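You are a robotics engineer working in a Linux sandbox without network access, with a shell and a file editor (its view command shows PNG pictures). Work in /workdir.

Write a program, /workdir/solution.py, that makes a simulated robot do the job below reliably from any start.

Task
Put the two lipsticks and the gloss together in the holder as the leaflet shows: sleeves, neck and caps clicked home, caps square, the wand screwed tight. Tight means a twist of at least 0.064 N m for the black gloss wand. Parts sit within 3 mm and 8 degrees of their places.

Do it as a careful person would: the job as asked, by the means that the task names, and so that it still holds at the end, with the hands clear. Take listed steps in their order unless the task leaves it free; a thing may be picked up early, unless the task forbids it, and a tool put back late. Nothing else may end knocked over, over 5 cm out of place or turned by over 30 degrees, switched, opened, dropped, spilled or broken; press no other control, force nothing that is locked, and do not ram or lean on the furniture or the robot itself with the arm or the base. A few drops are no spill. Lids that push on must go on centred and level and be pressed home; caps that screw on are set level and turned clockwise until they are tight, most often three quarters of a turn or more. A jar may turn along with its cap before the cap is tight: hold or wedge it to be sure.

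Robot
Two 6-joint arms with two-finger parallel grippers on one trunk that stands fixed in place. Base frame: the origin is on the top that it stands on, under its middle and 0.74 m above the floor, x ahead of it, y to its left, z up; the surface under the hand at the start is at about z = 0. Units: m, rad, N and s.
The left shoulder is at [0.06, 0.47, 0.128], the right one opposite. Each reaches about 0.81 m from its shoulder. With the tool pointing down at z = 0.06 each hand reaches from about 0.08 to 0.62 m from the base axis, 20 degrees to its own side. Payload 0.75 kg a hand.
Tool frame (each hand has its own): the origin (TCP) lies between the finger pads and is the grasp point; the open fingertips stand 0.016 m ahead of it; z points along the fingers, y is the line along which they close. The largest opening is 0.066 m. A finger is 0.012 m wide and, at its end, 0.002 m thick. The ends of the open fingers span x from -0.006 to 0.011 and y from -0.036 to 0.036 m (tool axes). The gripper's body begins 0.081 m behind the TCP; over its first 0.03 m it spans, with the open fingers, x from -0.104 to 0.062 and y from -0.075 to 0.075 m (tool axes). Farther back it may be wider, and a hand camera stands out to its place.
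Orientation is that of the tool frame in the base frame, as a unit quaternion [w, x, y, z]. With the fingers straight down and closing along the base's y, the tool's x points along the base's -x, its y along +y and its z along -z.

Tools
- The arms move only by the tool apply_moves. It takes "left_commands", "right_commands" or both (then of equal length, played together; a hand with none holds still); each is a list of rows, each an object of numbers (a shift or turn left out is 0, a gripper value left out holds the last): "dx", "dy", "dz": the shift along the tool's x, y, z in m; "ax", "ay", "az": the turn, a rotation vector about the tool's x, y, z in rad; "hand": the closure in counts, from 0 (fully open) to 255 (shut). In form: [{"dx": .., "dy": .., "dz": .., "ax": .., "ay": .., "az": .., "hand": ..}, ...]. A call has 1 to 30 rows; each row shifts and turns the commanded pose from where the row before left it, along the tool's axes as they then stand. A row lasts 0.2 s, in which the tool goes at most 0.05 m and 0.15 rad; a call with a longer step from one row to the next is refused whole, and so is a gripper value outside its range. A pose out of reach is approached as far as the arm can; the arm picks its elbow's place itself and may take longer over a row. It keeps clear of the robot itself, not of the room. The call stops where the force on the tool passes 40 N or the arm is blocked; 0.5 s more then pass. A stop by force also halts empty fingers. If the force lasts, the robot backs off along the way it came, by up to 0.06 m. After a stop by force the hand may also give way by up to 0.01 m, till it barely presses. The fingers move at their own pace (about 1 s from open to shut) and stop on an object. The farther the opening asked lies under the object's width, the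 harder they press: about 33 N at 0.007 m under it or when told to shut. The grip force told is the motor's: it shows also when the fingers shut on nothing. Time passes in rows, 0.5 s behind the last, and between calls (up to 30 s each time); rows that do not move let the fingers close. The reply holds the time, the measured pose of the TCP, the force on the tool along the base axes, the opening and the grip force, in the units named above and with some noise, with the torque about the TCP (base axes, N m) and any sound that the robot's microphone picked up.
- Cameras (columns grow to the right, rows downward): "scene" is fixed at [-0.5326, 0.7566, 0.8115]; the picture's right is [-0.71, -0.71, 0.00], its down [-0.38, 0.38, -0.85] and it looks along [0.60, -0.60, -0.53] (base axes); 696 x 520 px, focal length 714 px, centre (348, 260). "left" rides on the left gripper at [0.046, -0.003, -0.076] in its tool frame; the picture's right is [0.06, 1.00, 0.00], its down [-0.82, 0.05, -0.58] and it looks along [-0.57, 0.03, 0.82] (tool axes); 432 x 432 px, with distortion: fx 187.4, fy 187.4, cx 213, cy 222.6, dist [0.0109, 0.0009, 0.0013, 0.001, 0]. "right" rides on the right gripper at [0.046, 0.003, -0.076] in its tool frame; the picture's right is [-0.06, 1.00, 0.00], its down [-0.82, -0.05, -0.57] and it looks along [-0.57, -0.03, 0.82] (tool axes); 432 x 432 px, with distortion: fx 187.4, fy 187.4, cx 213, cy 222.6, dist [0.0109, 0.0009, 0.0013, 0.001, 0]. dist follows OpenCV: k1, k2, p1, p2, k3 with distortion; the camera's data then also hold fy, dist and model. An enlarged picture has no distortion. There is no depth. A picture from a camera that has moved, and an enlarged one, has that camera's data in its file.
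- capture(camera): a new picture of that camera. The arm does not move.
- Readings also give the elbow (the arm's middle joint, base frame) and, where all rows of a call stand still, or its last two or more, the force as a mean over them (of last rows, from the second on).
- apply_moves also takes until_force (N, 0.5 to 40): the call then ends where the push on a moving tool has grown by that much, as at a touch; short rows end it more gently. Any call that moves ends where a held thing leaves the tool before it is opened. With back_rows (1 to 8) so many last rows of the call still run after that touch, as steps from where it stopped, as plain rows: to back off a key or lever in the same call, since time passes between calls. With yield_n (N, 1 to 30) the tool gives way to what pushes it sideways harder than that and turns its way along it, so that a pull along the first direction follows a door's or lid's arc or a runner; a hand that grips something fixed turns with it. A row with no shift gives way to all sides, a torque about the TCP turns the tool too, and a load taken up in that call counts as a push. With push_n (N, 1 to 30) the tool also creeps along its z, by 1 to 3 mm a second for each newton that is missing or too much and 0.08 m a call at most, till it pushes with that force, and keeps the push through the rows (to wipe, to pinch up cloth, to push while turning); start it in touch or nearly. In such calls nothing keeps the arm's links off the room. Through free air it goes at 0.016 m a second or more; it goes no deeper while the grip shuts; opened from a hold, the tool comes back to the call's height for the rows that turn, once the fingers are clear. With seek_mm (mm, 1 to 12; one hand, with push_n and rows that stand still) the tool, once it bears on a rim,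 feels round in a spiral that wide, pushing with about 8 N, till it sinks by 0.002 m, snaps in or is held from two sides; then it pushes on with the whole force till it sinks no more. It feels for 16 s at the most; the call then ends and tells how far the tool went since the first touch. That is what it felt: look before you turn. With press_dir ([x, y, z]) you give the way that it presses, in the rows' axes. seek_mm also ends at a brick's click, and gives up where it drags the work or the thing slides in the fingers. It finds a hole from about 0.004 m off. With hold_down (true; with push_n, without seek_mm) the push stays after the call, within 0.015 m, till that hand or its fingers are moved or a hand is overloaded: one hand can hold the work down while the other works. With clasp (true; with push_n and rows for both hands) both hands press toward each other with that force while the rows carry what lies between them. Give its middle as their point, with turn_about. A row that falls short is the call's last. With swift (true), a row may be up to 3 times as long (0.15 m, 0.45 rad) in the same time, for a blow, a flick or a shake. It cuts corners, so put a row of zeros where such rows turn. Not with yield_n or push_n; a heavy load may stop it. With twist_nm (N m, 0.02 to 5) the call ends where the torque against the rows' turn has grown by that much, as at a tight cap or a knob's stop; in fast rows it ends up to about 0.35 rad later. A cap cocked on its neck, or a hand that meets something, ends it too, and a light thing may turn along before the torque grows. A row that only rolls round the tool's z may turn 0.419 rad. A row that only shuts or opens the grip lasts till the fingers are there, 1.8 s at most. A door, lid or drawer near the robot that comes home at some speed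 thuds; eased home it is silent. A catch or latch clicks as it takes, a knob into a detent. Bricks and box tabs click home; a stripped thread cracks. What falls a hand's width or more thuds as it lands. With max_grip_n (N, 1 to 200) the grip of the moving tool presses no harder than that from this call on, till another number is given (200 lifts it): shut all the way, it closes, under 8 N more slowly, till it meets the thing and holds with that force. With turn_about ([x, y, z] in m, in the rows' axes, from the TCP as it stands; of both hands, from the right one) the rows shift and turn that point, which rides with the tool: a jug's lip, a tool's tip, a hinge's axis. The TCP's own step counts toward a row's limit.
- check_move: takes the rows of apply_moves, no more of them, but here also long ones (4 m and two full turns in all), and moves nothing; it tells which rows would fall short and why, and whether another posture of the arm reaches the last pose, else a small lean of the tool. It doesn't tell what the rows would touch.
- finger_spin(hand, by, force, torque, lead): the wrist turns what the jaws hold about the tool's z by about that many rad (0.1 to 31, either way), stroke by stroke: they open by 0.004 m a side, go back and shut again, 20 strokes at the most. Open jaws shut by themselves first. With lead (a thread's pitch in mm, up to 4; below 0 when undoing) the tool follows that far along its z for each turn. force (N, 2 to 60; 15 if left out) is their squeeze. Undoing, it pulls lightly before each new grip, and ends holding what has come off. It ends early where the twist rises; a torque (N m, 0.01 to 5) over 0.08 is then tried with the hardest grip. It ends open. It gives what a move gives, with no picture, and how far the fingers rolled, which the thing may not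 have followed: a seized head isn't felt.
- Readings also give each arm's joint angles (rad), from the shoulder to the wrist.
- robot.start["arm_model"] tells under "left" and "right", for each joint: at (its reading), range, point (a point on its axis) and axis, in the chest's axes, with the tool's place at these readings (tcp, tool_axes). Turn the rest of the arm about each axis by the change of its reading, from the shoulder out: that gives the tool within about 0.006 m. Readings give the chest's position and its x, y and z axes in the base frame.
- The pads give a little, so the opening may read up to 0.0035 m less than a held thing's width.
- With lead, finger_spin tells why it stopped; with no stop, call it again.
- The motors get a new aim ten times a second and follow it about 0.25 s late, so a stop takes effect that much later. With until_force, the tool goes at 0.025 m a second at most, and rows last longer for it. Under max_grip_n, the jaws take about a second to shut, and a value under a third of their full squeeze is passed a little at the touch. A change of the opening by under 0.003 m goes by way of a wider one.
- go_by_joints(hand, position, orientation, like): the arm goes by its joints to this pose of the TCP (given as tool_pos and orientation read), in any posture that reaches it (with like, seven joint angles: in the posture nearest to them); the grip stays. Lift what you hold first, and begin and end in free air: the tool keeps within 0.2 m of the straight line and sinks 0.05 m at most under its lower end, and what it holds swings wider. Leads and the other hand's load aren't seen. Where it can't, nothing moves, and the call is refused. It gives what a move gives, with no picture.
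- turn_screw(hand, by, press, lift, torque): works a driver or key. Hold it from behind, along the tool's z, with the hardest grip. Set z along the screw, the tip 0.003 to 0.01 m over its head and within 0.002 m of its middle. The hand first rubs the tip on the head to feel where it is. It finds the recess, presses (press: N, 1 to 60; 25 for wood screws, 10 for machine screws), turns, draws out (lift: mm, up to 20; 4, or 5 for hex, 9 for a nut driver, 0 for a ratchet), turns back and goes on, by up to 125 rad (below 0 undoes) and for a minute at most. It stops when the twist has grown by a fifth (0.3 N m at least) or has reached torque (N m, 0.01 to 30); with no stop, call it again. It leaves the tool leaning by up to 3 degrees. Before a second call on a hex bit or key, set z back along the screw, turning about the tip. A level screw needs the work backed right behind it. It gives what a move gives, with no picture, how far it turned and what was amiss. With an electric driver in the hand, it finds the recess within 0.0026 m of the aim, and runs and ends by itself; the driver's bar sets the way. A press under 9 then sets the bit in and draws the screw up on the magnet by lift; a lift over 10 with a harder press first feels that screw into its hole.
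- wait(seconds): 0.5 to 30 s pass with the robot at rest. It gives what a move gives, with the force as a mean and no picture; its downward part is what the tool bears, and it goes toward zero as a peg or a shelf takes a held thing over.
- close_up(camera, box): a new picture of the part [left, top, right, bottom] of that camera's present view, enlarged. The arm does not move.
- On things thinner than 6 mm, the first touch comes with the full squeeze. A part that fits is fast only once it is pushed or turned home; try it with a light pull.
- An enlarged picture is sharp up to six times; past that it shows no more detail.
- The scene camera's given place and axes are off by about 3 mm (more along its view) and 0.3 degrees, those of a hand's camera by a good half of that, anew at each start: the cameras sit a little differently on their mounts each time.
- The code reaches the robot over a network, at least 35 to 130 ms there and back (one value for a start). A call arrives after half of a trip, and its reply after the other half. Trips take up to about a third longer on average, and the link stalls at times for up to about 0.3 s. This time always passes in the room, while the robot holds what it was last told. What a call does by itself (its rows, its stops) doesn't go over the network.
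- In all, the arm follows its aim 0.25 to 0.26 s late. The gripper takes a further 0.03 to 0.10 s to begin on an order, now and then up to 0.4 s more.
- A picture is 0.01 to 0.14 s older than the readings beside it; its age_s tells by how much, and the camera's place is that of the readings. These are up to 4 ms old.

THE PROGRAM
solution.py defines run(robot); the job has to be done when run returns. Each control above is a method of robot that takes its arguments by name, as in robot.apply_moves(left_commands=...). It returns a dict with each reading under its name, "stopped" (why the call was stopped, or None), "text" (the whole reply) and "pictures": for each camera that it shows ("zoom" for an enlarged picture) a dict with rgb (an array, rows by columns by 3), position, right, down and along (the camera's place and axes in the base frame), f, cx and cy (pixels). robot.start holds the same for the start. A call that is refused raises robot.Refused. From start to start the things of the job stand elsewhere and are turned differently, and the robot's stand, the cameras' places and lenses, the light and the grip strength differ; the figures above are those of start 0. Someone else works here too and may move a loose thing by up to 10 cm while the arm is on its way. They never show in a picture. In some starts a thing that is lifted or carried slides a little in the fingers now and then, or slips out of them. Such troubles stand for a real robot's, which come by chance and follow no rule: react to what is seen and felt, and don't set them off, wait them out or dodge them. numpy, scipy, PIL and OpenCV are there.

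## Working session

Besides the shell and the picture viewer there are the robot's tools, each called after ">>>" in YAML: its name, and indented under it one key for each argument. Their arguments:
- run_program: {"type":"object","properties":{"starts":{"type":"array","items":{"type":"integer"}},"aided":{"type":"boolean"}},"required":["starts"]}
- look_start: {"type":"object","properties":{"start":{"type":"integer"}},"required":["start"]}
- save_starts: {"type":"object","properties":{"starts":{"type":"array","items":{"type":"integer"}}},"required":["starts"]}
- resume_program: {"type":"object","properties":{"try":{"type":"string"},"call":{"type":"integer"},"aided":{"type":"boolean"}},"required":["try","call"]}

Start 0 reads:
time_s: 0.0
left_tool_pos: [0.3217, 0.1484, 0.2257]
left_orientation: [-0.003, 0.001, 1.0, 0.004]
left_ft_force: [0.3, 0.0, 0.7]
left_ft_torque: [0.05, 0.02, 0.0]
left_width: 0.0659
left_grip_force: 0.0
left_joint angles: [0.888, 0.195, 0.0, 1.326, 0.0, 1.63, 0.887]
left_elbow: [0.1349, 0.3795, 0.4126]
right_tool_pos: [0.333, -0.1199, 0.2254]
right_orientation: [-0.004, 0.0, 1.0, -0.005]
right_ft_force: [-0.3, 0.2, 0.2]
right_ft_torque: [0.01, 0.0, 0.0]
right_width: 0.0659
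right_grip_force: 0.1
right_joint angles: [0.908, 0.309, 0.0, 1.164, 0.0, 1.682, 0.908]
right_elbow: [0.1546, -0.3541, 0.3954]
chest position: [0.0001, -0.0001, 0.1281]
chest axes: [[1.0, 0.0, 0.0], [0.0, 1.0, 0.0], [0.0, 0.0, 1.0]]
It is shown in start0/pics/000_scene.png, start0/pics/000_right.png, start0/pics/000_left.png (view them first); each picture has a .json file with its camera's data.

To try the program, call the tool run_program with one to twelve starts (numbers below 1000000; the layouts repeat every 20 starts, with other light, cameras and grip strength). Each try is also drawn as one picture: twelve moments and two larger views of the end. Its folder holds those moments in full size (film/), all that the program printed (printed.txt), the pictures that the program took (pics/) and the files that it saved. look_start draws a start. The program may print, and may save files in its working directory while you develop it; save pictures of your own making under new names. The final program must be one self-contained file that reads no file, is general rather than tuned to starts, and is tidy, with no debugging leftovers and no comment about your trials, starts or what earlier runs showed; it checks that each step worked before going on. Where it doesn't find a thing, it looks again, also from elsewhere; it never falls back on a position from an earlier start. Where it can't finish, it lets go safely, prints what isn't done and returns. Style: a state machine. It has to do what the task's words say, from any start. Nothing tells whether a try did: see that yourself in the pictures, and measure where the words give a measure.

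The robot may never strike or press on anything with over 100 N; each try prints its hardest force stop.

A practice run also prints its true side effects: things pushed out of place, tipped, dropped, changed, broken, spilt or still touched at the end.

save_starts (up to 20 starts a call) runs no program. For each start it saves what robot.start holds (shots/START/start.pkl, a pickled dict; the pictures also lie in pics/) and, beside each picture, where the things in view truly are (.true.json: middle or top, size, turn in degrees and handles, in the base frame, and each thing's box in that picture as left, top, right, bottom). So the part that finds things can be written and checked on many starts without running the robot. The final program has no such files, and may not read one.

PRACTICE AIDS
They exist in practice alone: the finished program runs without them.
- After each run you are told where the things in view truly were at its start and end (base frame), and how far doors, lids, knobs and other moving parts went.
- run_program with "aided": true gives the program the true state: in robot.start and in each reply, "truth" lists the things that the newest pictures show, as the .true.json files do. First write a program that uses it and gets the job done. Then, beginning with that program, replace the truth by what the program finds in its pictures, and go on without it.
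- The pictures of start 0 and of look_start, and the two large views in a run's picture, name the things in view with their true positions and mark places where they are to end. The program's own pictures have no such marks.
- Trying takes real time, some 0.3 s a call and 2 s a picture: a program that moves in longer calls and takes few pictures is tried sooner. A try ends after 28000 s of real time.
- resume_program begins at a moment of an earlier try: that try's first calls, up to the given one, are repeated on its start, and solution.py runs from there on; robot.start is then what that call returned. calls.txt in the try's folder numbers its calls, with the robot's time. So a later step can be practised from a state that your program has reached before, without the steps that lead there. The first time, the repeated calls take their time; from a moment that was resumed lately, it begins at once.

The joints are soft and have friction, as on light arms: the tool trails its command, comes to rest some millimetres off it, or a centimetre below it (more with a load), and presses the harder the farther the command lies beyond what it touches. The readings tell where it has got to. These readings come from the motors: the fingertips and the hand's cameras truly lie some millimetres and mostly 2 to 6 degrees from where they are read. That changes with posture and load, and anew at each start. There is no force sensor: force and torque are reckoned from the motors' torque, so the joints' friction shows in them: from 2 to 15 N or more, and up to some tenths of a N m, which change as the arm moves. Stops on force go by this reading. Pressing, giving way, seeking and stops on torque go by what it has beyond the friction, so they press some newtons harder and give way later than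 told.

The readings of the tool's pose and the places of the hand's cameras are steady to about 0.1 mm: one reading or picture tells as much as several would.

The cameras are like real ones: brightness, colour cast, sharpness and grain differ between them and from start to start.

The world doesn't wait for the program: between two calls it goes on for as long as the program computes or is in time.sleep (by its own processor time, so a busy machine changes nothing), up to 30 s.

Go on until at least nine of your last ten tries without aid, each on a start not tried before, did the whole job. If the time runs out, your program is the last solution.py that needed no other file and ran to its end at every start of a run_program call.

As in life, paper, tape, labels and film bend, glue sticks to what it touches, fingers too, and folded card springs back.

```bash
cd /workdir; ls -laR . | head -50; cat start0/pics/*.json; nproc; free -g; python3 -c "import cv2, scipy, numpy; print(cv2.__version__, scipy.__version__, numpy.__version__)"
```

```text
.:
total 16
drwxr-xr-x  4 agent agent 4096 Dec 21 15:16 .
drwxr-xr-x 22 root  root  4096 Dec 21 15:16 ..
drwxr-xr-x  2 agent agent 4096 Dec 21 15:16 pics
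drwxr-xr-x  3 agent agent 4096 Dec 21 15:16 start0

./pics:
total 8
drwxr-xr-x 2 agent agent 4096 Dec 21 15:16 .
drwxr-xr-x 4 agent agent 4096 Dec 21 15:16 ..

./start0:
total 12
drwxr-xr-x 3 agent agent 4096 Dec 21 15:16 .
drwxr-xr-x 4 agent agent 4096 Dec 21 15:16 ..
drwxr-xr-x 2 agent agent 4096 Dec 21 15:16 pics

./start0/pics:
total 1000
drwxr-xr-x 2 agent agent   4096 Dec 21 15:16 .
drwxr-xr-x 3 agent agent   4096 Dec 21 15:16 ..
-rw-r--r-- 1 agent agent    273 Jan  1  1970 000_left.json
-rw-r--r-- 1 agent agent 229873 Jan  1  1970 000_left.png
-rw-r--r-- 1 agent agent    276 Jan  1  1970 000_right.json
-rw-r--r-- 1 agent agent 239732 Jan  1  1970 000_right.png
-rw-r--r-- 1 agent agent    199 Jan  1  1970 000_scene.json
-rw-r--r-- 1 agent agent 526491 Jan  1  1970 000_scene.png
{"position": [0.2753, 0.1446, 0.3027], "right": [-0.0584, 0.9982, 0.0091], "down": [0.8198, 0.0428, 0.571], "along": [0.5696, 0.0408, -0.8209], "f": 187.4, "cx": 213.0, "cy": 222.6, "fy": 187.4, "dist": [0.0109, 0.0009, 0.0013, 0.001, 0], "model": "radial", "age_s": 0.044}{"position": [0.2873, -0.1163, 0.3011], "right": [0.0592, 0.9982, -0.0095], "down": [0.821, -0.0432, 0.5692], "along": [0.5678, -0.0415, -0.8222], "f": 187.4, "cx": 213.0, "cy": 222.6, "fy": 187.4, "dist": [0.0109, 0.0009, 0.0013, 0.001, 0], "model": "radial", "age_s": 0.029}{"position": [-0.5326, 0.7566, 0.8115], "right": [-0.7052, -0.709, 0.0], "down": [-0.3778, 0.3758, -0.8462], "along": [0.5999, -0.5967, -0.5329], "f": 714.3, "cx": 348.0, "cy": 260.0, "age_s": 0.053}2
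               total        used        free      shared  buff/cache   available
Mem:               3           0           3           0           0           3
Swap:              0           0           0
4.12.0 1.16.1 2.3.5
```

View /workdir/start0/pics/000_scene.png

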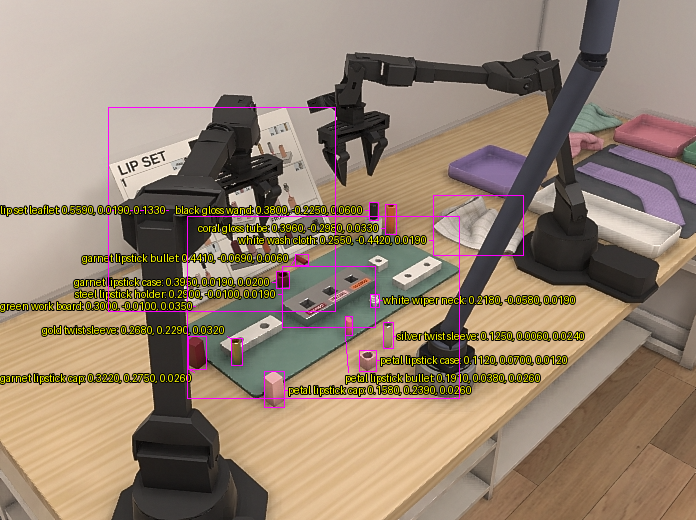

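View /workdir/start0/pics/000_right.png

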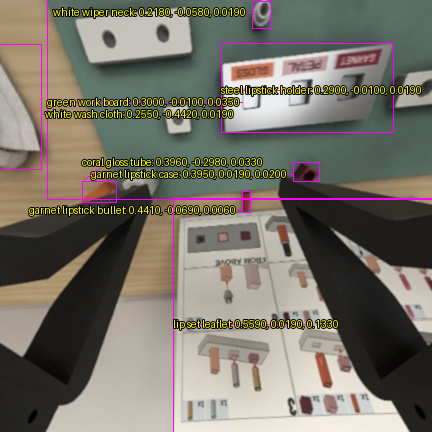

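View /workdir/start0/pics/000_left.png

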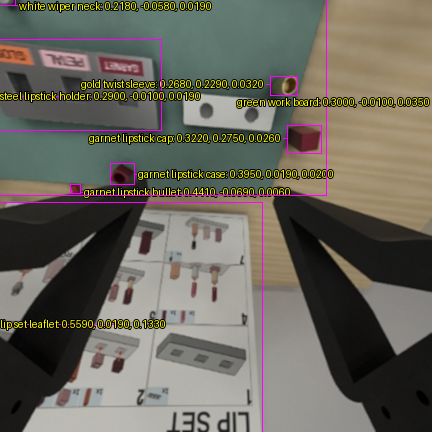

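>>> save_starts:
  starts: [0,1,2,3,4,5,6,7,8,9,10,11,12,13,14,15,16,17,18,19]

```text
shots/0: start.pkl, pics/000_scene.true.json, pics/000_right.true.json, pics/000_left.true.json
shots/1: start.pkl, pics/000_scene.true.json, pics/000_right.true.json, pics/000_left.true.json
shots/2: start.pkl, pics/000_scene.true.json, pics/000_right.true.json, pics/000_left.true.json
shots/3: start.pkl, pics/000_scene.true.json, pics/000_right.true.json, pics/000_left.true.json
shots/4: start.pkl, pics/000_scene.true.json, pics/000_right.true.json, pics/000_left.true.json
shots/5: start.pkl, pics/000_scene.true.json, pics/000_right.true.json, pics/000_left.true.json
shots/6: start.pkl, pics/000_scene.true.json, pics/000_right.true.json, pics/000_left.true.json
shots/7: start.pkl, pics/000_scene.true.json, pics/000_right.true.json, pics/000_left.true.json
shots/8: start.pkl, pics/000_scene.true.json, pics/000_right.true.json, pics/000_left.true.json
shots/9: start.pkl, pics/000_scene.true.json, pics/000_right.true.json, pics/000_left.true.json
shots/10: start.pkl, pics/000_scene.true.json, pics/000_right.true.json, pics/000_left.true.json
shots/11: start.pkl, pics/000_scene.true.json, pics/000_right.true.json, pics/000_left.true.json
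shots/12: start.pkl, pics/000_scene.true.json, pics/000_right.true.json, pics/000_left.true.json
shots/13: start.pkl, pics/000_scene.true.json, pics/000_right.true.json, pics/000_left.true.json
shots/14: start.pkl, pics/000_scene.true.json, pics/000_right.true.json, pics/000_left.true.json
shots/15: start.pkl, pics/000_scene.true.json, pics/000_right.true.json, pics/000_left.true.json
shots/16: start.pkl, pics/000_scene.true.json, pics/000_right.true.json, pics/000_left.true.json
shots/17: start.pkl, pics/000_scene.true.json, pics/000_right.true.json, pics/000_left.true.json
shots/18: start.pkl, pics/000_scene.true.json, pics/000_right.true.json, pics/000_left.true.json
shots/19: start.pkl, pics/000_scene.true.json, pics/000_right.true.json, pics/000_left.true.json
```

```bash
cd /workdir; ls -R shots/0; cat shots/0/pics/000_scene.true.json; echo; python3 -c "
import pickle
s=pickle.load(open('shots/0/start.pkl','rb'))
for k,v in s.items():
    if k=='pictures':
        for c,p in v.items(): print(c,{a:(b if a!='rgb' else b.shape) for a,b in p.items()})
    else: print(k,repr(v))
"
```

```text
shots/0:
pics
start.pkl

shots/0/pics:
000_left.json
000_left.png
000_left.true.json
000_right.json
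000_right.png
000_right.true.json
000_scene.json
000_scene.png
000_scene.true.json
{"time_s": 0.0, "things": [{"name": "garnet lipstick case", "centre": [0.395, 0.019, 0.02], "size": [0.022, 0.022, 0.024], "yaw": -33.0, "tilt": 0, "foot_top_z": [0.008, 0.032], "box": [276, 271, 289, 288]}, {"name": "garnet lipstick bullet", "centre": [0.441, -0.069, 0.006], "size": [0.012, 0.012, 0.036], "yaw": 90.0, "tilt": 90, "foot_top_z": [-0.003, 0.014], "box": [295, 254, 308, 265]}, {"name": "petal lipstick case", "centre": [0.112, 0.07, 0.012], "size": [0.022, 0.022, 0.024], "yaw": 87.0, "tilt": 0, "foot_top_z": [0.0, 0.024], "box": [359, 350, 376, 371]}, {"name": "petal lipstick bullet", "centre": [0.191, 0.038, 0.026], "size": [0.012, 0.012, 0.036], "yaw": -68.0, "tilt": 0, "foot_top_z": [0.008, 0.044], "box": [345, 316, 352, 335]}, {"name": "coral gloss tube", "centre": [0.396, -0.298, 0.033], "size": [0.019, 0.019, 0.066], "yaw": -126.0, "tilt": 0, "foot_top_z": [0.0, 0.066], "box": [385, 204, 396, 234]}, {"name": "gold twist sleeve", "centre": [0.268, 0.229, 0.032], "size": [0.016, 0.016, 0.048], "yaw": 100.0, "tilt": 0, "foot_top_z": [0.008, 0.056], "box": [231, 338, 242, 365]}, {"name": "garnet lipstick cap", "centre": [0.322, 0.275, 0.026], "size": [0.022, 0.022, 0.051], "yaw": 13.0, "tilt": 0, "foot_top_z": [0.0, 0.051], "box": [188, 336, 206, 369]}, {"name": "silver twist sleeve", "centre": [0.125, 0.006, 0.024], "size": [0.016, 0.016, 0.048], "yaw": 162.0, "tilt": 0, "foot_top_z": [0.0, 0.048], "box": [383, 322, 393, 348]}, {"name": "petal lipstick cap", "centre": [0.158, 0.239, 0.026], "size": [0.022, 0.022, 0.051], "yaw": 1.0, "tilt": 0, "foot_top_z": [0.0, 0.051], "box": [264, 371, 284, 407]}, {"name": "white wiper neck", "centre": [0.218, -0.058, 0.019], "size": [0.018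, 0.018, 0.022], "yaw": -131.0, "tilt": 0, "foot_top_z": [0.008, 0.03], "box": [370, 294, 379, 307]}, {"name": "black gloss wand", "centre": [0.38, -0.225, 0.06], "size": [0.019, 0.019, 0.088], "yaw": 90.0, "tilt": 0, "foot_top_z": [0.016, 0.104], "box": [369, 202, 378, 220]}, {"name": "steel lipstick holder", "centre": [0.29, -0.01, 0.019], "size": [0.184, 0.07, 0.022], "yaw": -90.0, "tilt": 0, "foot_top_z": [0.008, 0.03], "box": [282, 266, 375, 327]}, {"name": "green work board", "centre": [0.3, -0.01, 0.035], "size": [0.54, 0.24, 0.07], "yaw": -90.0, "tilt": 0, "foot_top_z": [0.0, 0.07], "box": [187, 216, 459, 398]}, {"name": "lip set leaflet", "centre": [0.559, 0.019, 0.133], "size": [0.42, 0.193, 0.265], "yaw": -90.0, "tilt": 0, "foot_top_z": [0.0, 0.265], "box": [108, 107, 335, 311]}, {"name": "white wash cloth", "centre": [0.255, -0.442, 0.019], "corners": [[0.156, -0.466, 0.021], [0.32, -0.505, 0.003], [0.328, -0.367, 0.013], [0.144, -0.398, 0.016]], "top_z": 0.082, "box": [433, 195, 523, 255]}]}
stopped None
text 'time_s: 0.0\nleft_tool_pos: [0.3217, 0.1484, 0.2257]\nleft_orientation: [-0.003, 0.001, 1.0, 0.004]\nleft_ft_force: [0.3, 0.0, 0.7]\nleft_ft_torque: [0.05, 0.02, 0.0]\nleft_width: 0.0659\nleft_grip_force: 0.0\nleft_joint angles: [0.888, 0.195, 0.0, 1.326, 0.0, 1.63, 0.887]\nleft_elbow: [0.1349, 0.3795, 0.4126]\nright_tool_pos: [0.333, -0.1199, 0.2254]\nright_orientation: [-0.004, 0.0, 1.0, -0.005]\nright_ft_force: [-0.3, 0.2, 0.2]\nright_ft_torque: [0.01, 0.0, 0.0]\nright_width: 0.0659\nright_grip_force: 0.1\nright_joint angles: [0.908, 0.309, 0.0, 1.164, 0.0, 1.682, 0.908]\nright_elbow: [0.1546, -0.3541, 0.3954]\nchest position: [0.0001, -0.0001, 0.1281]\nchest axes: [[1.0, 0.0, 0.0], [0.0, 1.0, 0.0], [0.0, 0.0, 1.0]]'
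time_s 0.0
left_tool_pos [0.3217, 0.1484, 0.2257]
left_orientation [-0.003, 0.001, 1.0, 0.004]
left_ft_force [0.3, 0.0, 0.7]
left_ft_torque [0.05, 0.02, 0.0]
left_width 0.0659
left_grip_force 0.0
left_joint angles [0.888, 0.195, 0.0, 1.326, 0.0, 1.63, 0.887]
left_elbow [0.1349, 0.3795, 0.4126]
right_tool_pos [0.333, -0.1199, 0.2254]
right_orientation [-0.004, 0.0, 1.0, -0.005]
right_ft_force [-0.3, 0.2, 0.2]
right_ft_torque [0.01, 0.0, 0.0]
right_width 0.0659
right_grip_force 0.1
right_joint angles [0.908, 0.309, 0.0, 1.164, 0.0, 1.682, 0.908]
right_elbow [0.1546, -0.3541, 0.3954]
chest position [0.0001, -0.0001, 0.1281]
chest axes [[1.0, 0.0, 0.0], [0.0, 1.0, 0.0], [0.0, 0.0, 1.0]]
scene {'position': array([-0.5326,  0.7566,  0.8115]), 'right': array([-0.7052, -0.709 ,  0.    ]), 'down': array([-0.3778,  0.3758, -0.8462]), 'along': array([ 0.5999, -0.5967, -0.5329]), 'f': 714.3, 'cx': 348.0, 'cy': 260.0, 'age_s': 0.053, 'rgb': (520, 696, 3)}
right {'position': array([ 0.2873, -0.1163,  0.3011]), 'right': array([ 0.0592,  0.9982, -0.0095]), 'down': array([ 0.821 , -0.0432,  0.5692]), 'along': array([ 0.5678, -0.0415, -0.8222]), 'f': 187.4, 'cx': 213.0, 'cy': 222.6, 'fy': 187.4, 'dist': array([0.0109, 0.0009, 0.0013, 0.001 , 0.    ]), 'model': 'radial', 'age_s': 0.029, 'rgb': (432, 432, 3)}
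left {'position': array([0.2753, 0.1446, 0.3027]), 'right': array([-0.0584,  0.9982,  0.0091]), 'down': array([0.8198, 0.0428, 0.571 ]), 'along': array([ 0.5696,  0.0408, -0.8209]), 'f': 187.4, 'cx': 213.0, 'cy': 222.6, 'fy': 187.4, 'dist': array([0.0109, 0.0009, 0.0013, 0.001 , 0.    ]), 'model': 'radial', 'age_s': 0.044, 'rgb': (432, 432, 3)}
arm_model {'left': {'at': [0.88837, 0.19635, 0.0, 1.32593, -0.0007, 1.62944, 0.88628], 'range': [[-3.05433, 3.05433], [-1.81514, 1.22173], [0.0, 0.0], [0.03491, 3.10669], [-3.05433, 3.05433], [-1.8326, 2.19911], [-3.05433, 3.05433]], 'point': [[0.06, 0.47, -0.048], [0.06, 0.47, 0.0], [0.06, 0.47, 0.0], [0.1337, 0.3793, 0.2827], [0.2597, 0.2242, 0.2924], [0.3227, 0.1467, 0.2973], [0.3221, 0.1476, 0.1925]], 'axis': [[0.0, 0.0, -1.0], [0.776, 0.6307, 0.0], [0.0, 0.0, 0.0], [0.776, 0.6307, 0.0], [-0.6299, 0.7751, -0.0486], [0.776, 0.6307, 0.0008], [0.0057, -0.0082, 1.0]], 'slides': [False, False, False, False, False, False, False], 'tcp': [0.3217, 0.1484, 0.0975], 'tool_axes': [[-1.0, 0.0011, 0.0049], [0.0012, 1.0, 0.0082], [-0.0049, 0.0082, -1.0]]}, 'right': {'at': [0.90827, 0.3084, 0.0, 1.16413, 0.00017, 1.6818, 0.90705], 'range': [[-3.05433, 3.05433], [-1.81514, 1.22173], [0.0, 0.0], [0.03491, 3.10669], [-3.05433, 3.05433], [-1.8326, 2.19911], [-3.05433, 3.05433]], 'point': [[0.06, -0.47, -0.048], [0.06, -0.47, 0.0], [0.06, -0.47, 0.0], [0.1509, -0.3535, 0.2678], [0.2733, -0.1966, 0.2875], [0.3346, -0.1181, 0.2973], [0.3337, -0.1191, 0.1925]], 'axis': [[0.0, 0.0, 1.0], [-0.7884, 0.6151, 0.0], [0.0, 0.0, 0.0], [-0.7884, 0.6151, 0.0], [0.6122, 0.7846, 0.0982], [-0.7884, 0.6151, 0.0002], [-0.0079, -0.0098, -0.9999]], 'slides': [False, False, False, False, False, False, False], 'tcp': [0.333, -0.1201, 0.0976], 'tool_axes': [[-1.0, -0.0005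, 0.0072], [-0.0005, 1.0, -0.0098], [-0.0071, -0.0098, -0.9999]]}}
```

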